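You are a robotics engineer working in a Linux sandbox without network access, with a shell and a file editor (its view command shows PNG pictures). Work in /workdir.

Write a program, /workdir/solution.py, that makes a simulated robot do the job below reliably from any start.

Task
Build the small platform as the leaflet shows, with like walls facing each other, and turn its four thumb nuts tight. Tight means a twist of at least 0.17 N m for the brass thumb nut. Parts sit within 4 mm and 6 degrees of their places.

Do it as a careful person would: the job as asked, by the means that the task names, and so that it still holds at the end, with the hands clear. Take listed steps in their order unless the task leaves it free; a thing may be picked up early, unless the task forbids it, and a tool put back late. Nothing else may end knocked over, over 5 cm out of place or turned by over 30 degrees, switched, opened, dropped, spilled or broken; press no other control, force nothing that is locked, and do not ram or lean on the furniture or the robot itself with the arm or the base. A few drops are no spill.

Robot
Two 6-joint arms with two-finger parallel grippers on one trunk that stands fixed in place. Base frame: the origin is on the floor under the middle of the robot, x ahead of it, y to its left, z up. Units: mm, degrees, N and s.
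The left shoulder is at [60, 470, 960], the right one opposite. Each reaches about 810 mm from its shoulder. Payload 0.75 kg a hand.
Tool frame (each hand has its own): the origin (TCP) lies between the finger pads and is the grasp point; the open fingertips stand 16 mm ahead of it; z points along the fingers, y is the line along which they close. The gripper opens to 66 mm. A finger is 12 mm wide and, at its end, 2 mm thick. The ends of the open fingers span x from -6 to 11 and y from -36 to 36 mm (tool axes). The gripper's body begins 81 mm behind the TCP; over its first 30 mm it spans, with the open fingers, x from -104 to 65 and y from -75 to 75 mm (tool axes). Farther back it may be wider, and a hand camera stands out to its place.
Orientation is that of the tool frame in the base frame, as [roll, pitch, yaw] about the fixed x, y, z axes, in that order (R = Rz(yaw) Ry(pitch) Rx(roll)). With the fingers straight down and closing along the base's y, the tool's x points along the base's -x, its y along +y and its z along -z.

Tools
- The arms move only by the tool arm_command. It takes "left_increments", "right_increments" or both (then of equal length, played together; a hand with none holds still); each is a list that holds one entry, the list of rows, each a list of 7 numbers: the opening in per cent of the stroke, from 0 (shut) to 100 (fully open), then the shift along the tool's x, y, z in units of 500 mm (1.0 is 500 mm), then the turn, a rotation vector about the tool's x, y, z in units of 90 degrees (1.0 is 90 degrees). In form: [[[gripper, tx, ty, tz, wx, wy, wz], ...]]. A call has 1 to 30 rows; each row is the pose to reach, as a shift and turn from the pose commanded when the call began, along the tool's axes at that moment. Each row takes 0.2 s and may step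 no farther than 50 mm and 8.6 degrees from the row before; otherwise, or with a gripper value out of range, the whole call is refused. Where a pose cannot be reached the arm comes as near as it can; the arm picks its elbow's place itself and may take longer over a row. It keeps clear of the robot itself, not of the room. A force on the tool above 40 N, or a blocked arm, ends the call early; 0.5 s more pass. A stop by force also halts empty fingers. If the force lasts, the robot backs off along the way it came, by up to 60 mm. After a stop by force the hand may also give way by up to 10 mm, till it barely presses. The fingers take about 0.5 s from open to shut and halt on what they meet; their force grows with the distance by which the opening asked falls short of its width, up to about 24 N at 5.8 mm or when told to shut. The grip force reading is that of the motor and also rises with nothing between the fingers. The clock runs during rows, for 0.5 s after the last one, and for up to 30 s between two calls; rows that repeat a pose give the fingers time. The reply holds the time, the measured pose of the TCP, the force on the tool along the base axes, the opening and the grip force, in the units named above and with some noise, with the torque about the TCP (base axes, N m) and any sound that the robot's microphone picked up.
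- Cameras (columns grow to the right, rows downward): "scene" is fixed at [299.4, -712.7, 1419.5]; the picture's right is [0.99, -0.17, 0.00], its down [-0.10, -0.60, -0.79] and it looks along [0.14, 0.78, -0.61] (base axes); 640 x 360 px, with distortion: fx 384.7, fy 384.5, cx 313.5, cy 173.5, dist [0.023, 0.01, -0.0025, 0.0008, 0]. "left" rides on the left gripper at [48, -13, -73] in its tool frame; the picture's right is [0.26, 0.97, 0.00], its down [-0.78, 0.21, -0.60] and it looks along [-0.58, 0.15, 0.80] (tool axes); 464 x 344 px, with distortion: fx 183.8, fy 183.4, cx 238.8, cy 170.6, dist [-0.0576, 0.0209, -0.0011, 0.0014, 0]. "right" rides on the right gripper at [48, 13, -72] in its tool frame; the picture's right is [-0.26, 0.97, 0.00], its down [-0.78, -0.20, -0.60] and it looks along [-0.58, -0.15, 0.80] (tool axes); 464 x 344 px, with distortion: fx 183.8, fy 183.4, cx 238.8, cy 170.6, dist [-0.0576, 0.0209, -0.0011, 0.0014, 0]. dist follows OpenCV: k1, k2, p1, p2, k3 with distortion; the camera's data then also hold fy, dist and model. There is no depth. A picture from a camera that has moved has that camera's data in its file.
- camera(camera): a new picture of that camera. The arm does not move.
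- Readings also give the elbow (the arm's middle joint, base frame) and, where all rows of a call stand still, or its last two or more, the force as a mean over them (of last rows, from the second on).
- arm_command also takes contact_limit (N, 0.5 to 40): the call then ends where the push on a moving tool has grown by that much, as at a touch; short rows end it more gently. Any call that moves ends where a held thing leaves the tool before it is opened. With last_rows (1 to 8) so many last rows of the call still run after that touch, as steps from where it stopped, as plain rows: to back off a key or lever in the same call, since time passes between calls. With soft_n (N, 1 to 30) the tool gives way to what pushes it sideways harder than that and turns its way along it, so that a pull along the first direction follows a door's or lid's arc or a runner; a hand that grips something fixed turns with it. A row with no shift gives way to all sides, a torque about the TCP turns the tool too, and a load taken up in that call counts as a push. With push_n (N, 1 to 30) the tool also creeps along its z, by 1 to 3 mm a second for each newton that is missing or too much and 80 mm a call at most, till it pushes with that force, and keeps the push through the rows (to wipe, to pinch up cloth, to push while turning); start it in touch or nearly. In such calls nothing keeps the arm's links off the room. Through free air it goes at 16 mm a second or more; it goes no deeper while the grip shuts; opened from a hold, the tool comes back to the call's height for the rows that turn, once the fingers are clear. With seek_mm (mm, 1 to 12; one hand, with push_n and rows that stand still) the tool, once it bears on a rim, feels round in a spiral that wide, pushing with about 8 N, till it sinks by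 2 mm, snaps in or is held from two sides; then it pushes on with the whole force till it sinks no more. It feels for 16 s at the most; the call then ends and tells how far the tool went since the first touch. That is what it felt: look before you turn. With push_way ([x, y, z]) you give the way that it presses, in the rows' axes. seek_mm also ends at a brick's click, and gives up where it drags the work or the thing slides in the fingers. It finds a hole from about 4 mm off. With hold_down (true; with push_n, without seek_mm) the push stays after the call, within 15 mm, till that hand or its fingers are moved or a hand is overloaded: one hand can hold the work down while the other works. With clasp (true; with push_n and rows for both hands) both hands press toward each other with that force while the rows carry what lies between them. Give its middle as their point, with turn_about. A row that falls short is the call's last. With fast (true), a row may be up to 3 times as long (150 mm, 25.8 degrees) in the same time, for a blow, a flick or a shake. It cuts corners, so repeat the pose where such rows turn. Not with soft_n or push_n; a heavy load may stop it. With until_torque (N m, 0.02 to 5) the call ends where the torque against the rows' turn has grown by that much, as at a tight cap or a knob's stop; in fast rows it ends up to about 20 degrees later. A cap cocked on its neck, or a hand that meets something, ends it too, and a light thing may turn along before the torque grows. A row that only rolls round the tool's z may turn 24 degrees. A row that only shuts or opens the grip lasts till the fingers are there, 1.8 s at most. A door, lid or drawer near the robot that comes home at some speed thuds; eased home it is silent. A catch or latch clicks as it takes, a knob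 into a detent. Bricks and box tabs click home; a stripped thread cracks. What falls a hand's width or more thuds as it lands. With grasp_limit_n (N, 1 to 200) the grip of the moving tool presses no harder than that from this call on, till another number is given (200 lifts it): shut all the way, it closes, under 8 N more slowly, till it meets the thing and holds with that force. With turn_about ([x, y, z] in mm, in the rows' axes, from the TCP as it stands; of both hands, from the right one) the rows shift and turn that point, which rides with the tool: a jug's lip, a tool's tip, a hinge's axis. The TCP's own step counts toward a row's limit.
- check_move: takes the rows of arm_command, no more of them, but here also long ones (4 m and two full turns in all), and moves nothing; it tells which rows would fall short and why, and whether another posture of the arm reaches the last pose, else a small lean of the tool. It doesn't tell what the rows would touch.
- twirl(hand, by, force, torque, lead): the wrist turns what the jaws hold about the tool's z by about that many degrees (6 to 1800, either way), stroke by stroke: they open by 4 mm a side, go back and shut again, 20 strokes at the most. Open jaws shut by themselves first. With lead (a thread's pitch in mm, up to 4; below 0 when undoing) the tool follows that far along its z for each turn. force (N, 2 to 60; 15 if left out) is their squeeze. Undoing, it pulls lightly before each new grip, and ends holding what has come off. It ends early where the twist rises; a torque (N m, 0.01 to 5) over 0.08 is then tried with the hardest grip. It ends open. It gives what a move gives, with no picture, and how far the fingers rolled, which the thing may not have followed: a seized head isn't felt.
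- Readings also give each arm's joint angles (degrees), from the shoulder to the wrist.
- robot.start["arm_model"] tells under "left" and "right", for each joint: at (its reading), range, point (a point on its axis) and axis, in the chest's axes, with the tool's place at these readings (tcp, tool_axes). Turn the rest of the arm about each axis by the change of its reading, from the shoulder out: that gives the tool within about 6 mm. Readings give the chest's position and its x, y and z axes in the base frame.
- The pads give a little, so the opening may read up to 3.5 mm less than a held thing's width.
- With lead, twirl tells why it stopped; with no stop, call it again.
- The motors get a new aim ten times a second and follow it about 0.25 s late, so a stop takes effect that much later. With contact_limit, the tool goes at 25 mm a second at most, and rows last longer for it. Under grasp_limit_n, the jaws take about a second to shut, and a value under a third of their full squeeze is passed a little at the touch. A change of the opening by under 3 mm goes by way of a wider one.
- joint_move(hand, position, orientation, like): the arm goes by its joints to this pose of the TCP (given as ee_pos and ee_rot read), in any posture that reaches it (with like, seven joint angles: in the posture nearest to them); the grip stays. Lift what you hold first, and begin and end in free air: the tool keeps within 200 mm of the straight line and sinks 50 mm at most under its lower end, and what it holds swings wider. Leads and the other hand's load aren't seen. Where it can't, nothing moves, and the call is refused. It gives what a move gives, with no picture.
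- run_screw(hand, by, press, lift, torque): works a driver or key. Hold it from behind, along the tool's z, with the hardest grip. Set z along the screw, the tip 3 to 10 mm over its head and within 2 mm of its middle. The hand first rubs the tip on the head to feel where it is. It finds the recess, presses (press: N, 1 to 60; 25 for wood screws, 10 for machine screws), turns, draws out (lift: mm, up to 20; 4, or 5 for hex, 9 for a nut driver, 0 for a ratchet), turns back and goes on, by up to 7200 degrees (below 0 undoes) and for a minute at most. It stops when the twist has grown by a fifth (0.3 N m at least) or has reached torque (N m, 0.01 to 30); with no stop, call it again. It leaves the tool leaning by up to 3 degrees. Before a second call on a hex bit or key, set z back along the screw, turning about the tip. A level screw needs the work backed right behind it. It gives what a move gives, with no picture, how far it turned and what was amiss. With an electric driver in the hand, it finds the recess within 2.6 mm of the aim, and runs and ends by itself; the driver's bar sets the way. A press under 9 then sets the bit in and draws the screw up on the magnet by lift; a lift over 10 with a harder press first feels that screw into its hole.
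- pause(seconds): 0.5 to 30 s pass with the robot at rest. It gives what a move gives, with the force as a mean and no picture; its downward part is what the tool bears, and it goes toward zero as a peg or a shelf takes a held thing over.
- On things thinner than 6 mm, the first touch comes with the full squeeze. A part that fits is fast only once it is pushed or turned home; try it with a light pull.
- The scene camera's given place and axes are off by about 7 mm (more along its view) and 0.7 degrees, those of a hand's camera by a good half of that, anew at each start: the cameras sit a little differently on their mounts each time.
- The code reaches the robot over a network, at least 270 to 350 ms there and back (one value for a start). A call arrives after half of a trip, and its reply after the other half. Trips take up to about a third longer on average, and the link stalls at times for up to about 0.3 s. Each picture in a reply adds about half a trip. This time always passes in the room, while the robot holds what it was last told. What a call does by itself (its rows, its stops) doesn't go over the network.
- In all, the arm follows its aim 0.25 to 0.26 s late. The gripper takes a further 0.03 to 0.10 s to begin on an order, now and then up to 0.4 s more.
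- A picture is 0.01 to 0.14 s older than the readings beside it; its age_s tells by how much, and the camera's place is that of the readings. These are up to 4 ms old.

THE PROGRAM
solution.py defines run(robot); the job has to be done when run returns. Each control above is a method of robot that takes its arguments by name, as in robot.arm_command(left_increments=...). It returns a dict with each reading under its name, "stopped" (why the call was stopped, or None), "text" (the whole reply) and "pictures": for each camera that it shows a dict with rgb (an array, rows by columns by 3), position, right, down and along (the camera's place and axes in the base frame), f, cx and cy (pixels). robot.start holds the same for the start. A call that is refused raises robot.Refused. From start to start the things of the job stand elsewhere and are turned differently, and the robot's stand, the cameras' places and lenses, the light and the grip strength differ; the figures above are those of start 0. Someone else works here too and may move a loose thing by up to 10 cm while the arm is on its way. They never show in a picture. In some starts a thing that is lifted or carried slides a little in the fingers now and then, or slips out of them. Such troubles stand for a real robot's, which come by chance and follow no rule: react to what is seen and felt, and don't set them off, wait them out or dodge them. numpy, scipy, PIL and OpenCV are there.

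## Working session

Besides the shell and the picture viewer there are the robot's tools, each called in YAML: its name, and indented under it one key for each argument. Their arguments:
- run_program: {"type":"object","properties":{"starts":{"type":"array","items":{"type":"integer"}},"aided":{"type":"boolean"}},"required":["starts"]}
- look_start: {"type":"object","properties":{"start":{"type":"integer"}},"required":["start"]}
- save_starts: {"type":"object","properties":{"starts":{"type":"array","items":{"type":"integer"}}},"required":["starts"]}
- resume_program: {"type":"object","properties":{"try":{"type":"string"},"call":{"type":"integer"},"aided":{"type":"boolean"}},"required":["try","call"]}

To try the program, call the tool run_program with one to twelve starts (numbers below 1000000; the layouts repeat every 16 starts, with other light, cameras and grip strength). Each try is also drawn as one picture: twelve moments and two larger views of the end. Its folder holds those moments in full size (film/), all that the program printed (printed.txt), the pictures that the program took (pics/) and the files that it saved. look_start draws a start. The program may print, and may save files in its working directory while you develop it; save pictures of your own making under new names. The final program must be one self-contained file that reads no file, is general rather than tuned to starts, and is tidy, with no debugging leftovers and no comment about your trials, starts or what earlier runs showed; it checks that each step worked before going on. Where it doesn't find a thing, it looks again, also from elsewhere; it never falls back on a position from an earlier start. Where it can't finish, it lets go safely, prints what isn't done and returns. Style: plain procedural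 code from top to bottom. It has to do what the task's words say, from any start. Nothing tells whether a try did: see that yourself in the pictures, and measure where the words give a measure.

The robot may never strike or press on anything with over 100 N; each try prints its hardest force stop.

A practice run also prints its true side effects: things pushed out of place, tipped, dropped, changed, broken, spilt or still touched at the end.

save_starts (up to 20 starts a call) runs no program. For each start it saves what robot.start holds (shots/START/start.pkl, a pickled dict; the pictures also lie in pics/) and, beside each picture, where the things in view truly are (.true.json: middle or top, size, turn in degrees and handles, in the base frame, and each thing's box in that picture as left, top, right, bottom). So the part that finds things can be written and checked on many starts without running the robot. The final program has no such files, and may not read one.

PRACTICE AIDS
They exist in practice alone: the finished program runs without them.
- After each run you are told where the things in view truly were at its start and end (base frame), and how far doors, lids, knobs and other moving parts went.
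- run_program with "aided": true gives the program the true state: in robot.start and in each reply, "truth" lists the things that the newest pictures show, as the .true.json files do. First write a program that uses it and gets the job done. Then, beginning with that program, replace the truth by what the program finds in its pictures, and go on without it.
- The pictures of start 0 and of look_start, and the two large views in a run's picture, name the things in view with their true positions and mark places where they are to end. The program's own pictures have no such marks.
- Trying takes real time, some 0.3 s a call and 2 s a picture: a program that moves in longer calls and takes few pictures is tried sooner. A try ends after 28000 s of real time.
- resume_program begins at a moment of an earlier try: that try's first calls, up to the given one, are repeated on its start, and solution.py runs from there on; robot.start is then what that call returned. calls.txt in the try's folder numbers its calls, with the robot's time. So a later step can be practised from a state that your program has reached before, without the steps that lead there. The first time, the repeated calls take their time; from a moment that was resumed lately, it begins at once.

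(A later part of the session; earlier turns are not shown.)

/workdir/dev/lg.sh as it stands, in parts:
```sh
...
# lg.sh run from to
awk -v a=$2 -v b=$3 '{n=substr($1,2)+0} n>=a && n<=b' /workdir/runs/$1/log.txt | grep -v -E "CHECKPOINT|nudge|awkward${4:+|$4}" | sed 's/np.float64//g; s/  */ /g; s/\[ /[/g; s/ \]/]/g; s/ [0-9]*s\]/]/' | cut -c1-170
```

```bash
cd /workdir; cat src/p9_job.py src/p5_room.py
```

```text
# ---------------------------------------------------------------- turning the nuts

TIGHT, WELL_TIGHT = 0.17, 0.23
ROLL_LIMIT = 158 * DEG


def roll_and_feel(arm, angle):
    """Rolls the hand clockwise, seen from above, and returns the torque against it."""
    roll_by(arm, angle)
    return -arm["torque"] @ forward(arm["shoulder"], arm["q"])[:3, 2]


def grip_nut(arm, nut, roll, ahead):
    """Rolls the open hand back and shuts it on the nut, that far ahead of the roll axis; returns the nut's height
    over the plate."""
    roll_by(arm, roll - arm["aim"][5])
    shot = take_shot(arm)
    search([shot], nut, [Z * 0], lattice((4, 4, 1), 1), [])
    support = refine([shot], nut, [1.5, 1.5, 1.5, 0, 0, 0], (2, 1.2, 0.8), [])
    height = nut["T"][2, 3] - TABLE - PLATE_TOP
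    log("  nut", round(support, 2), nut["T"][:3, 3], true_place(nut), round(lean_of(tool_at(arm)) / DEG, 1))
    if support < 0.5:
        snap(shot, [nut], [])
        raise Trouble("the nut is not where it was")
    nut["seat"] = flat(*nut["seat"][:2, 3], z=np.clip(PLATE_TOP + height, PLATE_TOP, THREAD_TOP))
    tips = np.r_[nut["T"][:2, 3], TABLE + PLATE_TOP + np.clip(height + 2, 4.5, 8)]
    nudge_to(arm, hand_on(arm, tips, [ahead, 0, FINGERTIP], roll + arm["offsets"][5]), 1.6)
    open_to(arm, 0)
    if arm["gap"] < 20:
        raise Trouble("the nut is not between the fingers")
    return height


def run_down(arm, nut, drag):
    """Spins the nut down in long strokes, the last ones by steps, until it bears on the plate."""
    for _ in range(16):
        if grip_nut(arm, nut, -ROLL_LIMIT, 1) > 2.6:
            twist = roll_and_feel(arm, ROLL_LIMIT - arm["aim"][5]) - drag
            log("  spin", round(twist, 2), arm["gap"], arm["force"])
        else:
            twist = 0
            while twist < 0.11 and arm["aim"][5] < ROLL_LIMIT - 10 * DEG:
                twist = roll_and_feel(arm, 17 * DEG) - drag
                log("  step", round(twist, 2), arm["gap"], arm["force"])
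        open_to(arm, 36)
        if twist >= 0.11:
            return
    raise Trouble("a nut does not run down")


def tighten(world, nut):
    """Runs a nut down and tightens it in short strokes, in which the fingers stay on it even when they slip."""
    arm = nearest_free_arm(world, nut["T"][:3, 3])
    over = hand_on(arm, middle_of(nut), [1, 0, 12])
    arm["opening"] = 44
    travel(world, arm, raised(arm, over, 45))
    sight_base(world, take_shot(arm))
    drag = np.mean([roll_and_feel(arm, 6 * DEG) for _ in range(8)])
    log("tighten", arm["name"], "drag", drag)
    move(arm, hand_on(arm, middle_of(nut), [1, 0, 13], tool_roll(arm)), 6)
    run_down(arm, nut, drag)
    peaks = []
    while sum(peak > WELL_TIGHT for peak in peaks) < 2 and sum(peak > 0.14 for peak in peaks) < 7 and len(peaks) < 30:
        height = grip_nut(arm, nut, (-20 + 11 * len(peaks) % 30) * DEG, 3)
        twists = [roll_and_feel(arm, 5 * DEG) - drag for _ in range(7)]
        log("  twists", np.array(twists), arm["gap"], arm["force"])
        peaks.append(np.mean(sorted(twists)[-2:]))
        open_to(arm, 36)
    move(arm, raised(arm, tool_at(arm), 50), 10)
    if height > 2.5 or sorted(peaks)[-2] < TIGHT + 0.01:
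        raise Trouble("a nut does not come tight")
    nut["seat"], nut["twist"] = flat(*nut["seat"][:2, 3], z=PLATE_TOP), sorted(peaks)[-2]
    locate_base(world, arm)


def tool_roll(arm):
    return arm["q"][5] + arm["offsets"][5]


# ---------------------------------------------------------------- the job

STEPS = [("post", None), ("panel", "white"), ("panel", "black"), ("plate", None), ("nut", None)]


def open_seats(world, kind, colour):
    """The seats that a step has yet to fill. The plate's windows line up along the white walls, so these go to the
    pair of sides that suits the plate."""
    if kind not in ("panel", "plate"):
        return free_seats(world, kind)
    places, T = wrist_places(world, "plate", SEATS["plate"]), world["base"]["T"]
    white = min(white_pairs(world), key=lambda each: awkwardness(world, [places[each]], in_plan(T[:3, 3]), yaw_of(T)))
    pair = white if colour == "white" else 1 - white
    return free_seats(world, kind, [SEATS["plate"][white]] if kind == "plate" else SEATS["panel"][2 * pair:2 * pair + 2])


def advance(world):
    """Does the next piece of work: clears the base's way, draws the base, seats a part or tightens a nut."""
    steps = [(kind, colour) for kind, colour in STEPS if open_seats(world, kind, colour)]
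    way, track = plan_pull(world)
    while shift_one(world, hindrances(world, track), track):
        continue
    if way:
        pull(world, way, track[-1]["T"])
    elif steps:
        kind, colour = steps[0]
        parts = [part for part in loose(world, kind) if part.get("colour") == colour]
        pairs = match(world, parts, open_seats(world, kind, colour))
        log("plan", kind, [round(pair["cost"], 1) for pair in pairs])
        if pairs and pairs[0]["arm"]:
            pick(world, pairs[0]["arm"], pairs[0]["part"], pairs[0]["from"], pairs[0]["grasp"])
            seat_part(world, pairs[0]["arm"], pairs[0]["seat"])
        elif not shift_one(world, pairs):
            raise Trouble(f"no {kind} is to be had for the next step")
    else:
        tighten(world, next(nut for nut in seated(world, "nut") if "twist" not in nut))


# ---------------------------------------------------------------- after a setback

def resting_place(world, arm):
    """Where the held part came from or, if the hand cannot set it back there, another free spot."""
    part = arm["held"]
    spots, costs = free_spots(world, part, [arm], [])
    homes = [part["home"]] * bool(lean_of(part["home"]) < 5 * DEG)
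    for place in homes + [T for spot in spots[np.argsort(costs)[:12]] for T in alike(part["kind"], spot)]:
        tool = holding(arm, place, 2)
        if (reachable(arm, tool) and reachable(arm, shifted(tool, Z * 30))
                and hand_room(world, arm, tool, arm["gap"], obstacles(world, part)) > 0):
            return place
    return part["home"]


def free_hands(world):
    """Sets down what a hand still holds, if need be by touch alone, and takes both hands clear."""
    for arm in sorted(world["arms"], key=lambda each: tool_at(each)[2, 3]):
        with suppress(Trouble):
            if has_hold(arm):
                put_down(world, arm, resting_place(world, arm))
        with suppress(Trouble):
            if arm["held"] and arm["gap"] > 1.5:
                tool = holding(arm, resting_place(world, arm))
                travel(world, arm, raised(arm, tool, 50))
                lower(arm, tool)
                let_go(arm)
        if arm["held"]:
            arm["held"]["T"], arm["held"] = arm["held"]["home"], None
        open_to(arm, arm["opening"] or arm["gap"] + 14)
        park(world, arm)


def follow_rack(world, shots, rack):
    """Seeks the rack, by its outline and the panels that are left in it."""
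    panels = loose(world, "panel")
    edges = [moved_edges(panel["edges"], inverse(rack["T"]) @ panel["T"]) for panel in panels if "home" not in panel]
    group = new_thing("rack", rack["T"], edges=np.vstack([EMPTY_RACK] + edges))
    support = confirm(dict(world, things=all_but(world, rack, *panels)), shots, group, 110)
    log("rack", round(support, 2), P(inverse(rack["T"]) @ group["T"]))
    if support > FAIR_FIT:
        for thing in panels + [rack]:
            thing["T"] = group["T"] @ inverse(rack["T"]) @ thing["T"]


def seek_panel(world, shots, panel, places):
    """Seeks a panel at these places and about its slot, however it leans; returns its edges' share of support."""
    slots = [rack["T"] @ slot for rack in of_kind(world, "rack") for slot in RACK_SLOTS]
    slot = min(slots, key=lambda T: abs((inverse(T) @ places[0])[1, 3]))
    others, results = all_but(world, panel), []
    for T in places + panel_poses(slot):
        panel["T"] = T
        pin_down(shots, panel, 12, 0, others)
        spread = [3, 3, 3, 5 * DEG, 5 * DEG, 2 * DEG]
        results.append((refine(best_shots(shots, panel, others, 8), panel, spread, (3, 2, 1.2, 0.8), others), panel["T"]))
    support, panel["T"] = clearly_best(results)
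    return support


def seek_again(world, shots, part):
    """Seeks a loose part in the seat it was bound for, where it was last seen and where it was picked up; returns its
    edges' share of support."""
    places = [part["T"], part.get("home", part["T"])]
    if "bound for" in part:
        if sits_in(world, shots, part, part.pop("bound for")):
            return 1.0
        places.append(part["T"])
    if part["kind"] == "panel":
        support = seek_panel(world, shots, part, places)
    else:
        support = best_pose(world, shots, part, places, 12, 12)
    log("again", part["kind"], round(support, 2), P(part["T"]), true_place(part))
    if support < FAIR_FIT:
        part["T"] = places[1]
    return support


def look_again(world):
    """Checks where everything is, and seeks what is no longer there."""
    shots = locate_base(world, nearest_free_arm(world, world["base"]["T"][:3, 3]))
    for arm in world["arms"]:
        shots += look_over(world, arm, OVERVIEW)
    for rack in of_kind(world, "rack") if loose(world, "panel") else []:
        shots += look_at(world, nearest_free_arm(world, middle_of(rack)), middle_of(rack) + Z * 40, CLOSE_VIEWS)
        follow_rack(world, shots, rack)
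    finds = [(seek_again(world, shots, part), part) for kind in SEATS for part in loose(world, kind)]
    unsure = [(support, part) for support, part in finds if support < SURE_FIT and part["kind"] != "panel"]
    world["things"] = all_but(world, *[part for _, part in unsure])
    take_stock(world, shots, [find for find in unsure if find[0] > FAIR_FIT])


# ---------------------------------------------------------------- from start to end

def undone(world):
    """How many things of each sort are still to do."""
    counts = {f"{kind}s to set": count - len(seated(world, kind))
              for kind, count in (("post", 4), ("panel", 4), ("plate", 1), ("nut", 4))}
    counts["nuts to tighten"] = 4 - sum("twist" in nut for nut in seated(world, "nut"))
    return {what: count for what, count in counts.items() if count}


def run(robot):
    work(robot, {"arms": [], "things": [], "surveyed": False})


def work(robot, world):
    setbacks = []
    while undone(world) and setbacks.count(undone(world)) < 7:
        try:
            free_hands(world)
            if not world["surveyed"]:
                survey(world, robot)
            elif setbacks:
                look_again(world)
            for part in loose(world, "plate") + loose(world, "post") + loose(world, "nut"):
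                if not part.get("examined"):
                    examine(world, part)
            while undone(world):
                checkpoint(world, "go")
                advance(world)
        except Trouble as trouble:
            log("TROUBLE", trouble)
            print(f"Setback: {trouble}.")
            setbacks.append(undone(world))
    with suppress(Trouble):
        free_hands(world)
    if undone(world):
        print("Not done:", ", ".join(f"{what}: {count}" for what, count in undone(world).items()))
    else:
        print("Done. Twist on the nuts, N m:", ", ".join(f"{nut['twist']:.2f}" for nut in seated(world, "nut")))
# ---------------------------------------------------------------- keeping clear

def of_kind(world, kind):
    return [thing for thing in world["things"] if thing["kind"] == kind]


def loose(world, kind):
    return [thing for thing in of_kind(world, kind) if thing["seat"] is None]


def seated(world, *kinds):
    return [thing for thing in world["things"] if thing["seat"] is not None and thing["kind"] in kinds]


def all_but(world, *things):
    return [other for other in world["things"] if not any(other is thing for thing in things)]


def distance_in_plan(points, thing):
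    """How far points are from a thing, seen from above."""
    away = (points - middle_of(thing)) * [1, 1, 0] @ thing["T"][:3, :3]
    return np.linalg.norm(np.maximum(abs(away) - np.array(thing["size"]) * [1, 1, 0.5], 0), axis=-1)


def edge_at(world, which, y):
    """The x at which the free table begins ("near") or ends ("far")."""
    return np.interp(y, GRID[0, :, 1], world[which + " edge"])


def put_base(world, T):
    """Notes a new pose of the base, and with it of everything that is seated on it."""
    world["base"]["T"] = T
    for thing in world["things"]:
        if thing["seat"] is not None:
            thing["T"] = T @ thing["seat"]


AMPLE = 20.0
FINGER_BALLS = np.array([[x, y, 16 - 59 * t, 3 * t] for t in np.linspace(0, 1, 11)
                         for x in np.linspace(-2 - 19 * t, 8 + 11 * t, 3 + int(3 * t))
                         for y in np.linspace(8 * t, 2.4 + 23 * t, 2 + int(2 * t))]
                        + [[x, 20, z, 15] for x in (-14, 14) for z in (-55, -72)])
BODY_BALLS = np.array([[x, y, -84, 15] for x in (-9, 9) for y in np.linspace(-62, 62, 9)]
                      + [[x, y, -79, 14] for x in (32, 52) for y in (-13, 13)]
                      + [[x, y, -116, 22] for x in (-50, -72, -90) for y in (-10, 10)]
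                      + [[-8, 0, -112, 32]] + [[0, 0, z, 40] for z in (-145, -172, -200)])


def surface_points(thing, spacing=10):
    half = np.array(thing["size"]) * [1, 1, 0.5]
    axes = [np.linspace(-side, side, 2 + int(2 * side / spacing)) for side in half]
    return np.stack(np.meshgrid(*axes), -1).reshape(-1, 3) + Z * half[2]


def room_around(world, balls, things):
    """How far these balls stay from the things and from the leaflet, which leans back from its foot."""
    points, radii = balls[:, :3], balls[:, 3]
    height = points[:, 2] - TABLE
    ahead = edge_at(world, "far", points[:, 1]) - points[:, 0]
    least = np.min(np.maximum(0.9 * ahead + 0.4 * height, height - 270) - radii)
    low, high = (points - radii[:, None]).min(0), (points + radii[:, None]).max(0)
    for thing in things:
        middle, half = middle_of(thing), np.multiply(thing["size"], [1, 1, 0.5])
        if np.all(np.maximum(low - middle, middle - high) - abs(thing["T"][:3, :3]) @ half < AMPLE):
            beyond = np.maximum(abs((points - middle) @ thing["T"][:3, :3]) - half, 0)
            least = min(least, np.min(np.linalg.norm(beyond, axis=1) - radii))
    return min(least, AMPLE)


def room_from_robot(arm, balls):
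    """How far these balls stay outside the margin that the robot keeps round its stand and the arm's column."""
    stand = np.linalg.norm(np.maximum(balls[:, [0, 2]] - [STAND_FRONT, STAND_TOP], 0), axis=1)
    column = np.linalg.norm(balls[:, :2] - arm["shoulder"][:2], axis=1) - COLUMN_RADIUS
    return np.min(np.minimum(stand, column) - balls[:, 3]) - 10


def hand_room(world, arm, T, gap, things):
    """How far hand and forearm stay from the things; below zero where they would meet the table or the robot."""
    finger = FINGER_BALLS + [0, gap / 2, 0, 0]
    hand = np.vstack([finger, finger * [1, -1, 1, 1], BODY_BALLS])
    hand[:, :3] = apply(T, hand[:, :3])
    if np.min(hand[:, 2] - 1.3 * hand[:, 3]) < TABLE:
        return -1.0
    q = backward(arm["shoulder"], T)
    forearm = hand[-1, :3] - np.arange(40, 300, 40)[:, None] * (turn(Z, q[0]) @ turn(Y, q[1] + q[2]))[:, 2]
    balls = np.vstack([hand, np.c_[forearm, np.full(len(forearm), 36)]])
    return min(room_around(world, balls, things), room_from_robot(arm, hand))


def raised(arm, T, by):
    """A pose that much higher, drawn in towards the shoulder as far as the arm's reach demands."""
    wrist = T[:3, 3] + Z * by - T[:3, 2] * HAND - arm["shoulder"]
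    excess = np.hypot(*wrist[:2]) - np.sqrt(WRIST_REACH ** 2 - wrist[2] ** 2)
    return shifted(T, Z * by - unit(wrist * [1, 1, 0]) * max(excess, 0))


def way_up(arm, T, height):
    """Joint path from a pose up to where the fingers, or what they hold, hang this high over the table."""
    lowest = T[2, 3] - FINGERTIP
    if arm["held"]:
        lowest = min(lowest, apply(T @ arm["grip"], box_corners(arm["held"]))[:, 2].min())
    rise = max(TABLE + height - lowest, 0)
    return [joints_for(arm, raised(arm, T, by) if by else T) for by in np.linspace(0, rise, 2 + int(rise / 25))]


def path_room(world, arm, path):
    things, rooms = all_but(world, arm["held"]), []
    for q in path:
        T = tool_at(arm, q)
        rooms.append(hand_room(world, arm, T, max(arm["opening"], arm["gap"]), things))
        if arm["held"]:
            points = apply(T @ arm["grip"], surface_points(arm["held"]))
            rooms.append(room_around(world, np.c_[points, np.zeros(len(points))], things))
    return min(rooms)


def park(world, arm):
    rest = around_shoulder(arm, 0, 230, 1050)
    if np.linalg.norm(tool_at(arm)[:3, 3] - rest[:3, 3]) > 60:
        cross(world, arm, rest)


def cross(world, arm, goal):
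    """Goes up, over everything and down to the goal."""
    for height in (160, 200, 240, 300):
        up, down = way_up(arm, tool_at(arm), height), way_up(arm, goal, height)[::-1]
        over = arc(arm, up[-1], down[0])
        if path_room(world, arm, over) > 15:
            break
    follow(arm, up[1:] + over + down[1:])


def travel(world, arm, goal):
    """Sends the other arm out of the way, and this one to the goal."""
    for other in world["arms"]:
        if other is not arm:
            park(world, other)
    cross(world, arm, goal)


# ---------------------------------------------------------------- taking stock

SURE_FIT, GOOD_FIT, FAIR_FIT = 0.7, 0.62, 0.52
# Bearing, radius, tilt and roll of the poses from which an arm looks over its half of the table.
OVERVIEW = [(-10, 240, 0, -15), (25, 260, 0, -15), (58, 340, 0, -15), (58, 490, 18, -15), (25, 480, 18, -15),
            (-8, 460, 18, -15)]
SECOND_OVERVIEW = [(0, 560, 25, 135), (25, 570, 25, 135), (50, 560, 25, 135), (62, 430, 5, 60), (30, 400, 0, 60),
                   (0, 380, 0, -70), (30, 540, 20, -100)]
# Tool height, tilt, roll and swing to the side of the poses from which an arm looks at one place.
CLOSE_VIEWS = [(1000, 5, -110, 0), (940, 0, -45, 0), (960, 25, 0, 40), (960, 25, 0, -40), (940, 0, 45, 0),
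               (1000, 5, 110, 0)]
NEAR_VIEWS = [(800, 10, 0, 0), (800, 0, -90, 0), (800, 0, 90, 0)]
COUNT = {"plate": 1, "rack": 1, "post": 4, "nut": 4}


def nearest_of(arms, point):
    return min(arms, key=lambda arm: np.linalg.norm(point - arm["shoulder"]))


def nearest_free_arm(world, point):
    return nearest_of([arm for arm in world["arms"] if not arm["held"]], point)


def view_of(arm, point, z, tilt, roll, aside):
    """A tool pose from which the hand's camera sees a point clear of the fingers; None if there is none."""
    sight = arm["mount"][:3, :3] @ [0, -0.33, 1]
    for more in range(0, 60, 5):
        R = pointing(heading_to(arm, point) + aside * DEG, (tilt + more) * DEG, roll * DEG)
        eye, way = R @ arm["mount"][:3, 3], R @ sight
        T = pose(R, point - eye + way * (z + eye[2] - point[2]) / way[2])
        if way[2] < -0.3 and reachable(arm, shifted(T, Z * 30)):
            return T
    return None


def look_from(world, arm, poses):
    shots = []
    if not arm["held"]:
        arm["opening"] = STROKE
    for T in poses:
        if T is not None and hand_room(world, arm, T, STROKE, all_but(world, arm["held"])) > 15:
            travel(world, arm, T)
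            shots.append(take_shot(arm))
    return shots


def look_over(world, arm, views):
    return look_from(world, arm, [around_shoulder(arm, bearing * DEG, radius, 1060, tilt * DEG, roll * DEG * arm["side"])
                                  for bearing, radius, tilt, roll in views])


def look_at(world, arm, point, views):
    return look_from(world, arm, [view_of(arm, point, *view) for view in views])


def overlaps(thing, others):
    return any(hidden(middle_of(a) + 0.01, middle_of(a)[None], [b])[0]
               for other in others for a, b in ((thing, other), (other, thing)))


def clearly_best(results):
    """Of pairs of support and pose the first, unless another is clearly better."""
    best = max(results, key=lambda result: result[0])
    return best if best[0] > results[0][0] + 0.06 else results[0]


def confirm(world, shots, thing, reach):
    """Seeks a resting thing close to where it is thought to be; returns its edges' share of support."""
    turns, start, results = thing["kind"] != "nut" or lean_of(thing["T"]) > 1, thing["T"], []
    for span in (3, reach):
        thing["T"] = start
        results.append((pin_down(shots, thing, span, turns * min(span, 45) * DEG, world["things"]), thing["T"]))
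    support, thing["T"] = clearly_best(results)
    return support


def best_pose(world, shots, thing, poses, reach, yaw_range):
    """Gives a thing the one of these poses that fits best, in doubt the first; returns its edges' share of support."""
    results = []
    for T in poses:
        thing["T"] = T
        results.append((pin_down(shots, thing, reach, yaw_range * DEG, world["things"]), thing["T"]))
    support, thing["T"] = clearly_best(results)
    log("hint", thing["kind"], P(thing["T"]), ' '.join('%d' % (100 * result[0]) for result in results))
    return support


def floors(world):
    """Height over the table and carrier of each level on which a part may lie."""
    carriers = (of_kind(world, "base") + of_kind(world, "plate")) * world["surveyed"]
    return [(0, None)] + [(thing["T"][2, 3] + thing["size"][2] - TABLE, thing) for thing in carriers]


def candidates(world, shots, kind, floor, carrier):
    """Support and thing for each find of a kind on a level."""
    for poses, reach, yaw_range in hints([dict(shot, T=shifted(shot["T"], -Z * floor)) for shot in shots], kind):
        poses = [shifted(T, Z * floor) for T in poses]
        thing = new_thing(kind, poses[0])
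        if overlaps(thing, world["things"]) or (carrier and distance_in_plan(middle_of(thing), carrier) > 0):
            continue
        if best_pose(world, shots, thing, poses, reach, yaw_range) > FAIR_FIT:
            yield confirm(world, shots, thing, 12), thing


def adopt(world, shots, thing):
    """Adds a find to the known things, if one is missing and there is room for it."""
    x, y, _ = middle_of(thing)
    if thing["kind"] in missing(world) and not overlaps(thing, world["things"]) and x < edge_at(world, "far", y) + 5:
        world["things"].append(thing)
        if thing["kind"] == "rack":
            stock_rack(world, shots, thing)
        if thing["kind"] == "plate" and thing["T"][2, 3] > TABLE + 9:
            world["things"].append(new_thing("rest", flat(x, y, yaw_of(thing["T"]))))


def examine(world, part):
    """Looks from close by on what and which way up a part lies, and whether it leans; forgets it if it is not there."""
    kind, middle, others = part["kind"], middle_of(part), all_but(world, part)
    levels = [floor for floor, carrier in floors(world) if abs(TABLE + floor - middle[2]) < 70
              and not (carrier is part or carrier and distance_in_plan(middle, carrier) > 20)]
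    near = [(z + max(levels), *angles) for z, *angles in NEAR_VIEWS if kind == "nut"]
    shots = look_at(world, nearest_free_arm(world, middle), middle, near + CLOSE_VIEWS[1:5])
    poses = [T for floor in levels for T in resting_poses(kind, flat(*middle[:2], 0, TABLE + floor))]
    support = best_pose(world, shots, part, [part["T"]] + poses * (kind != "plate"), 16, 15)
    results = [(support, part["T"])]
    results.append((refine(shots, part, [3, 3, 5, 5 * DEG, 5 * DEG, 2 * DEG], (4, 3, 2, 1.2, 0.7), others), part["T"]))
    support, part["T"] = clearly_best(results)
    part["examined"] = True
    for shot in shots[:3]: snap(shot, [part], world["things"])
    log("examined", kind, len(shots), [round(r[0], 2) for r in results], round(np.arccos(np.clip(part["T"][2, 2], -1, 1)) / DEG), true_place(part))
    if support < FAIR_FIT:
        world["things"] = others


def find_table_edges(world, shots):
    """Notes, for each y, where the free table begins and where the leaflet or the wall ends it."""
    plan = seen_from_above(shots, "dull", [0])
    for thing in world["things"]:
        plan[np.all(abs(apply(inverse(thing["T"]), GRID))[..., :2] < np.add(thing["size"][:2], 10), 2)] = -1
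    run, ys = np.cumsum(plan, 0), GRID[0, :, 1]
    slope, middle = theilslopes(GRID[np.argmax(run[:70], 0), 0, 0][50:-50], ys[50:-50])[:2]
    world["near edge"] = middle + slope * ys
    run = np.cumsum(plan - 0.5, 0)
    world["far edge"] = minimum_filter1d(median_filter(GRID[np.argmin(run, 0), 0, 0], 21), 9)


def brightness(shots, panel, others):
    points = apply(panel["T"], [[x, y, 85] for x in (-40, 0, 40) for y in (-2.5, 2.5)])
    values = []
    for shot in shots:
        pixels = project(shot, points)
        shown = sample(shot["free"], pixels) & ~hidden(shot["T"][:3, 3], points, others)
        values += list(sample(shot["rgb"], pixels[shown]).mean(1))
    return np.median(values) if values else 0.0


def stock_rack(world, shots, rack):
    """Adds the panels that stand in the rack; the two lighter ones are the white ones."""
    panels = [new_thing("panel", rack["T"] @ slot) for slot in RACK_SLOTS]
    world["things"] += panels
    panels.sort(key=lambda panel: brightness(shots, panel, world["things"]))
    log("panels", [brightness(shots, panel, world["things"]) for panel in panels])
    for panel, colour in zip(panels, ("black", "black", "white", "white")):
        panel["colour"] = colour


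def missing(world):
    return [kind for kind in COUNT if len(of_kind(world, kind)) < COUNT[kind]]


def take_stock(world, shots, doubtful):
    """Finds the missing things in the pictures, and takes more from other places as long as any are missing. Doubtful
    finds, each with its support, count only if nothing better turns up."""
    for arm in [None] + world["arms"]:
        if arm and missing(world):
            shots += look_over(world, arm, SECOND_OVERVIEW)
        for level in floors(world):
            for kind in missing(world):
                for support, thing in candidates(world, shots, kind, *level):
                    log("found", kind, round(support, 2), P(thing["T"]))
                    if support > SURE_FIT:
                        adopt(world, shots, thing)
                    elif support > GOOD_FIT:
                        doubtful.append((support, thing))
                    if kind not in missing(world):
                        break
    for _, thing in sorted(doubtful, key=lambda find: -find[0]):
        adopt(world, shots, dict(thing, examined=False))


def survey(world, robot):
    """Calibrates both arms on the base, and finds all parts."""
    arms, shots = [new_arm(robot, name) for name in ("left", "right")], []
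    world.update({"arms": arms, "things": [], "pulls": 0, "far edge": np.full(GRID.shape[1], GRID[-1, 0, 0])})
    for arm in arms:
        own = look_over(world, arm, OVERVIEW)
        open_to(arm, 25)
        own.append(take_shot(arm))
        if calibrate_mount(arm, own) < GOOD_FIT:
            raise Trouble(f"the {arm['name']} camera does not show the fingers")
        shots += own
    for arm in arms + [None]:
        sightings = base_sightings(shots)
        if sightings:
            break
        if not arm:
            raise Trouble("the base is not to be seen")
        shots += look_over(world, arm, SECOND_OVERVIEW)
    base = world["base"] = new_thing("base", middlemost([T for _, T in sightings]))
    for arm in arms[::-1]:
        shots += look_at(world, arm, base["T"][:3, 3] + Z * 25, CLOSE_VIEWS)
    for _ in range(2):
        calibrate_roughly(arms, shots, base)
    support = share(calibrate_finely(arms, shots, [base], [base], (4, 3, 2, 1.2, 0.8)))
    log("calibrated", support)
    if support < 0.68:
        raise Trouble("the pictures of the base do not agree")
    world["things"] = [base] + [new_thing("rod", None, seat=pose(np.eye(3), c * ROD_AT)) for c in CORNERS]
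    put_base(world, base["T"])
    take_stock(world, shots, [])
    marks = [thing for thing in world["things"] if thing["kind"] in ("base", "plate", "post", "nut")]
    calibrate_finely(arms, shots, marks, world["things"], (1.2, 0.8, 0.6))
    put_base(world, base["T"])
    find_table_edges(world, shots)
    for thing in world["things"]:
        thing.setdefault("examined", thing["T"][2, 2] > 0.9)
    world["surveyed"] = True
```

```bash
cd /workdir; for r in 035_start86 035_start90; do echo == $r; grep -n -E "DROP|truth|TROUBLE|MISSING|found|examined|hint nut|again nut" runs/$r/log.txt | sed 's/np.float64//g; s/  */ /g' | cut -c1-230 | awk 'f||/DROP nut/{f=1;print}' | head -60; done
```

```text
== 035_start86
442:[489 1196s] ===== DROP nut 71 [631.7 -29.4 740. ] rv[ 0. 0. 29.9]
443:[493 1201s] truth [([471.0, 375.0, 748.0], 0), ([401.0, 473.0, 748.0], 0), ([376.0, 340.0, 748.0], 0), ([674.0, -35.0, 748.0], 180)]
444:[493 1201s] TROUBLE practice drop
455:[540 1292s] hint nut [647. -31.6 740. ] rv[ 0. 0. 29.9] 41 41
456:[540 1292s] again nut 0.42 [647. -31.6 740. ] rv[ 0. 0. 29.9] T(176.0 -406.6 0.0 y-131 t0)
457:[540 1292s] hint nut [393.2 473. 740. ] rv[ 0. 0. -0.] 85 85
458:[540 1292s] again nut 0.85 [393.2 473. 740. ] rv[ 0. 0. -0.] T(-7.8 -0.0 0.0 y-140 t0)
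459:[540 1292s] hint nut [464.5 375.5 740. ] rv[0. 0. 8.4] 87 87
460:[540 1292s] again nut 0.87 [464.5 375.5 740. ] rv[0. 0. 8.4] T(-6.5 0.5 0.0 y-131 t0)
461:[540 1292s] hint nut [369.5 339.2 740. ] rv[ 0. 0. -48.1] 84 26
462:[540 1292s] again nut 0.84 [369.5 339.2 740. ] rv[ 0. 0. -48.1] T(-6.5 -0.8 0.0 y18 t0)
463:[540 1292s] hint nut [668. -34. 756.] rv[-13.2 179.5 0. ] 76 82 61 63 66 71 69 60 58 62 62 60 55 59
464:[540 1292s] found nut 0.83 [668.1 -34.1 756. ] rv[-13.2 179.5 0. ]
465:[540 1292s] MISSING []
466:[556 1366s] hint nut [668.5 -33.7 756. ] rv[-26.4 178.1 0. ] 83 62 84 57 54 53 48 52 53 49 50 50 52 54 49
467:[556 1366s] examined nut 7 [(0.84), (0.83)] 180 T(-5.5 1.3 0.0 y-120 t180)
597:[748 1787s] ===== DROP plate 65 [ 463.2 -316.7 756. ] rv[ 0. 0. 24.2]
598:[752 1792s] truth [([465.0, -323.0, 759.0], 0)]
599:[752 1792s] TROUBLE in seat practice drop
600:[752 1792s] TROUBLE practice drop
605:[786 1855s] hint nut [393.3 472.5 740. ] rv[ 0. 0. -8.5] 79 79
606:[786 1855s] again nut 0.8 [393.3 472.5 740. ] rv[ 0. 0. -8.5] T(-7.7 -0.5 0.0 y-140 t0)
607:[786 1855s] hint nut [464.2 375.1 740. ] rv[ 0. 0. -0.] 84 84
608:[786 1855s] again nut 0.84 [464.2 375.1 740. ] rv[ 0. 0. -0.] T(-6.8 0.1 0.0 y-131 t0)
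609:[786 1855s] hint nut [369.6 339.4 740. ] rv[ 0. 0. -56.5] 85 35
610:[786 1855s] again nut 0.86 [369.6 339.4 740. ] rv[ 0. 0. -56.5] T(-6.4 -0.6 0.0 y18 t0)
611:[786 1855s] hint nut [668.6 -34. 756. ] rv[-26.4 178.1 0. ] 80 80
612:[786 1855s] again nut 0.81 [668.6 -34. 756. ] rv[-26.4 178.1 0. ] T(197.6 -409.0 0.0 y-131 t0)
613:[786 1855s] MISSING []
615:[794 1872s] examined plate 4 [(0.92), (0.92)] 0 T(-4.3 0.5 0.0 y-64 t0)
644:[835 1958s] ===== DROP nut 110 [464.1 375.8 740. ] rv[ 0. 0. -0.]
646:[839 1963s] truth [([469.0, 376.0, 748.0], 0), ([401.0, 473.0, 748.0], 0), ([376.0, 340.0, 748.0], 0), ([674.0, -35.0, 748.0], 180)]
647:[839 1963s] TROUBLE in seat practice drop
648:[839 1963s] TROUBLE practice drop
650:[873 2026s] hint nut [393.5 472.6 740. ] rv[ 0. 0. -8.5] 78 78
651:[873 2026s] again nut 0.79 [393.5 472.6 740. ] rv[ 0. 0. -8.5] T(-7.5 -0.4 0.0 y-140 t0)
653:[873 2026s] hint nut [462.4 376.3 740. ] rv[ 0. 0. -8.5] 83 83 35
654:[873 2026s] again nut 0.83 [462.4 376.3 740. ] rv[ 0. 0. -8.5] T(-6.6 0.3 0.0 y-131 t0)
655:[873 2026s] hint nut [369.7 339.1 740. ] rv[ 0. 0. -56.5] 84 40
656:[873 2026s] again nut 0.85 [369.7 339.1 740. ] rv[ 0. 0. -56.5] T(-6.3 -0.9 0.0 y18 t0)
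657:[873 2026s] hint nut [668.1 -33.9 756. ] rv[-26.4 178.1 0. ] 83 83
658:[873 2026s] again nut 0.83 [668.1 -33.9 756. ] rv[-26.4 178.1 0. ] T(-5.9 1.1 0.0 y-120 t180)
659:[873 2026s] MISSING []
660:[889 2067s] hint nut [462.2 377. 740. ] rv[ 0. 0. -8.5] 86 85 60 51 52 52 54 56 56 59 57 59 56 52 54
661:[889 2067s] examined nut 7 [(0.86), (0.87)] 0 T(-6.8 1.0 0.0 y-131 t0)
728:[985 2261s] TROUBLE no nut is to be had for the next step
730:[1019 2326s] hint nut [668.6 -33.7 756. ] rv[-26.4 178.1 0. ] 83 83
731:[1019 2326s] again nut 0.83 [668.6 -33.7 756. ] rv[-26.4 178.1 0. ] T(-5.4 1.3 0.0 y-120 t180)
732:[1019 2326s] MISSING []
736:[1019 2326s] TROUBLE no nut is to be had for the next step
738:[1053 2390s] hint nut [668.6 -33.9 756. ] rv[-26.4 178.1 0. ] 83 83
739:[1053 2390s] again nut 0.84 [668.6 -33.9 756. ] rv[-26.4 178.1 0. ] T(-5.4 1.1 0.0 y-120 t180)
740:[1053 2390s] MISSING []
744:[1053 2390s] TROUBLE no nut is to be had for the next step
746:[1087 2453s] hint nut [668.3 -33.9 756. ] rv[-26.4 178.1 0. ] 83 83
747:[1087 2453s] again nut 0.83 [668.3 -33.9 756. ] rv[-26.4 178.1 0. ] T(-5.7 1.1 0.0 y-120 t180)
748:[1087 2453s] MISSING []
752:[1087 2453s] TROUBLE no nut is to be had for the next step
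754:[1121 2516s] hint nut [668.3 -33.8 756. ] rv[-26.4 178.1 0. ] 83 83
755:[1121 2516s] again nut 0.84 [668.3 -33.8 756. ] rv[-26.4 178.1 0. ] T(-5.7 1.2 0.0 y-120 t180)
== 035_start90
295:[461 1016s] ===== DROP nut 73 [579.3 280.9 740. ] rv[ 0. 0. -21.6]
296:[465 1021s] truth [([570.0, 380.0, 748.0], 0), ([595.0, 324.0, 748.0], 180), ([333.0, -184.0, 748.0], 0)]
297:[465 1021s] TROUBLE in seat practice drop
298:[465 1021s] TROUBLE practice drop
300:[499 1085s] hint nut [558.7 -24.8 740. ] rv[0. 0. 8.4] 79 79
301:[499 1085s] again nut 0.79 [558.7 -24.8 740. ] rv[0. 0. 8.4] T(225.7 159.2 0.0 y119 t0)
303:[499 1085s] hint nut [435.9 98.1 860.8] rv[ 0. 0. -23.5] 11 11 36
304:[499 1085s] again nut 0.37 [435.9 98.1 860.8] rv[ 0. 0. -23.5] T(-159.1 -225.9 120.8 y-94 t180)
305:[499 1085s] hint nut [571. 380.1 740. ] rv[ 0. 0. -18.8] 73 45
306:[499 1085s] again nut 0.73 [571. 380.1 740. ] rv[ 0. 0. -18.8] T(1.0 0.1 0.0 y-169 t0)
307:[499 1085s] hint nut [ 331.8 -181.6 740. ] rv[0. 0. 8.4] 74 74
308:[499 1085s] again nut 0.75 [ 331.8 -181.6 740. ] rv[0. 0. 8.4] T(-1.2 2.4 0.0 y119 t0)
309:[499 1085s] hint nut [595.9 324.7 740. ] rv[ 0. 0. -8.4] 73 78 63 64 64 58 57 60 61 65 62 62 56 62
310:[499 1085s] found nut 0.73 [595.9 324.6 740. ] rv[ 0. 0. -8.4]
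311:[499 1085s] MISSING []
312:[515 1128s] hint nut [571.3 379.8 740. ] rv[ 0. 0. -27.2] 72 72 51 41 38 36 42 41 41 41 41 46 41 37 39
313:[515 1128s] examined nut 7 [(0.73), (0.77)] 0 T(1.3 -0.2 0.0 y-169 t0)
314:[530 1168s] hint nut [596.8 324.8 756. ] rv[-13.3 179.5 0. ] 62 62 71 41 46 46 49 49 47 48 45 49 51 48 51
315:[530 1168s] examined nut 7 [(0.72), (0.74)] 180 T(1.8 0.8 0.0 y-94 t180)
339:[564 1244s] ===== DROP nut 103 [571.2 379.5 740. ] rv[0. 0. 2.8]
341:[568 1251s] truth [([504.0, 361.0, 748.0], 0), ([551.0, 281.0, 752.0], 90), ([559.0, -25.0, 748.0], 0), ([333.0, -184.0, 748.0], 0)]
342:[568 1251s] TROUBLE in seat practice drop
343:[568 1251s] TROUBLE practice drop
345:[602 1315s] hint nut [559. -25. 740.] rv[0. 0. 8.4] 80 80
346:[602 1315s] again nut 0.81 [559. -25. 740.] rv[0. 0. 8.4] T(0.0 0.0 0.0 y-108 t0)
348:[602 1315s] hint nut [436.7 96.7 860.6] rv[ 0. 0. -23.3] 6 6 34
349:[602 1315s] again nut 0.35 [436.7 96.7 860.6] rv[ 0. 0. -23.3] T(-122.3 121.7 120.6 y-108 t0)
350:[602 1315s] hint nut [ 331.9 -181.8 740. ] rv[ 0. 0. 16.9] 76 76
351:[602 1315s] again nut 0.77 [ 331.9 -181.8 740. ] rv[ 0. 0. 16.9] T(-1.1 2.2 0.0 y119 t0)
352:[602 1315s] hint nut [555.7 288.1 752. ] rv[ 52.8 -78.3 52.8] 65 8
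353:[602 1315s] again nut 0.66 [555.7 288.1 752. ] rv[ 52.8 -78.3 52.8] T(1.7 -0.3 0.0 y-21 t90)
354:[602 1315s] hint nut [506.4 361.5 740. ] rv[ 0. 0. -8.4] 80 70 69 70 69 65 58 65 64 66 65 64 63 64
355:[602 1315s] found nut 0.8 [506.4 361.5 740. ] rv[ 0. 0. -8.4]
356:[602 1315s] hint nut [553.5 281.5 740. ] rv[ 0. 0. -8.4] 67 65 62 57 64 64 63 58 57 62 68 68 60 59
357:[602 1315s] found nut 0.67 [553.6 281.7 740. ] rv[ 0. 0. -8.4]
358:[602 1315s] hint nut [152.1 622.6 752. ] rv[123.1 -8.7 123.1] 54 60 69 50 61 58 38 77 0 45 60 59 55 49
359:[602 1315s] found nut 0.8 [152.7 621.8 752. ] rv[125.6 -3.7 125.6]
360:[602 1315s] MISSING []
361:[615 1349s] hint nut [505.6 361.3 740. ] rv[ 0. 0. -16.9] 72 72 51 46 46 41 45 46 46 46 48 46 40 42 47
362:[615 1349s] examined nut 6 [(0.73), (0.76)] 0 T(1.6 0.3 0.0 y174 t0)
363:[615 1349s] hint nut [152.7 621.8 752. ] rv[125.6 -3.7 125.6] 0 0 0 0 0 0 0 0 0 0 0 0 0 0 0
364:[615 1349s] examined nut 0 [0.0, (0.0)] 90 T(-343.3 260.3 4.0 y174 t0)
437:[718 1551s] TROUBLE no nut is to be had for the next step
439:[752 1617s] hint nut [553.1 282.1 740. ] rv[ 0. 0. -8.4] 65 65 59 58 66 64 60 59 59 60 65 67 66 57
440:[752 1617s] found nut 0.66 [552.7 282.8 740. ] rv[ 0. 0. -8.4]
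441:[752 1617s] hint nut [153.5 604.7 752. ] rv[125.5 -3.9 125.5] 57 50 72 48 46 53 34 79 81 44 54 52 48 48
442:[752 1617s] found nut 0.83 [154. 604.5 752. ] rv[126.6 -1.6 126.6]
443:[752 1617s] MISSING []
444:[752 1617s] hint nut [154. 604.5 752. ] rv[126.6 -1.6 126.6] 0 0 0 0 0 0 0 0 0 0 0 0 0 0 0
445:[752 1617s] examined nut 0 [0.0, (0.0)] 90 T(-389.0 323.3 0.0 y-21 t90)
449:[752 1617s] TROUBLE no nut is to be had for the next step
451:[786 1681s] hint nut [552.9 282.1 740. ] rv[0. 0. 8.4] 64 65 58 68 66 64 61 59 60 57 66 66 64 62
452:[786 1681s] found nut 0.65 [553. 282.3 740. ] rv[0. 0. 8.4]
453:[786 1681s] hint nut [152.6 607.5 752. ] rv[125.4 -4.1 125.4] 61 47 70 55 48 54 31 77 77 44 55 53 49 49
454:[786 1681s] found nut 0.78 [153.1 607.1 752. ] rv[126.4 -1.9 126.4]
455:[786 1681s] MISSING []
456:[786 1681s] hint nut [153.1 607.1 752. ] rv[126.4 -1.9 126.4] 0 0 0 0 0 0 0 0 0 0 0 0 0 0 0
457:[786 1681s] examined nut 0 [0.0, (0.0)] 90 T(-389.9 325.8 0.0 y-21 t90)
461:[786 1681s] TROUBLE no nut is to be had for the next step
463:[820 1744s] hint nut [551.7 277.3 740. ] rv[ 0. 0. -8.4] 61 63 59 58 63 64 59 57 57 60 65 66 58 57
```

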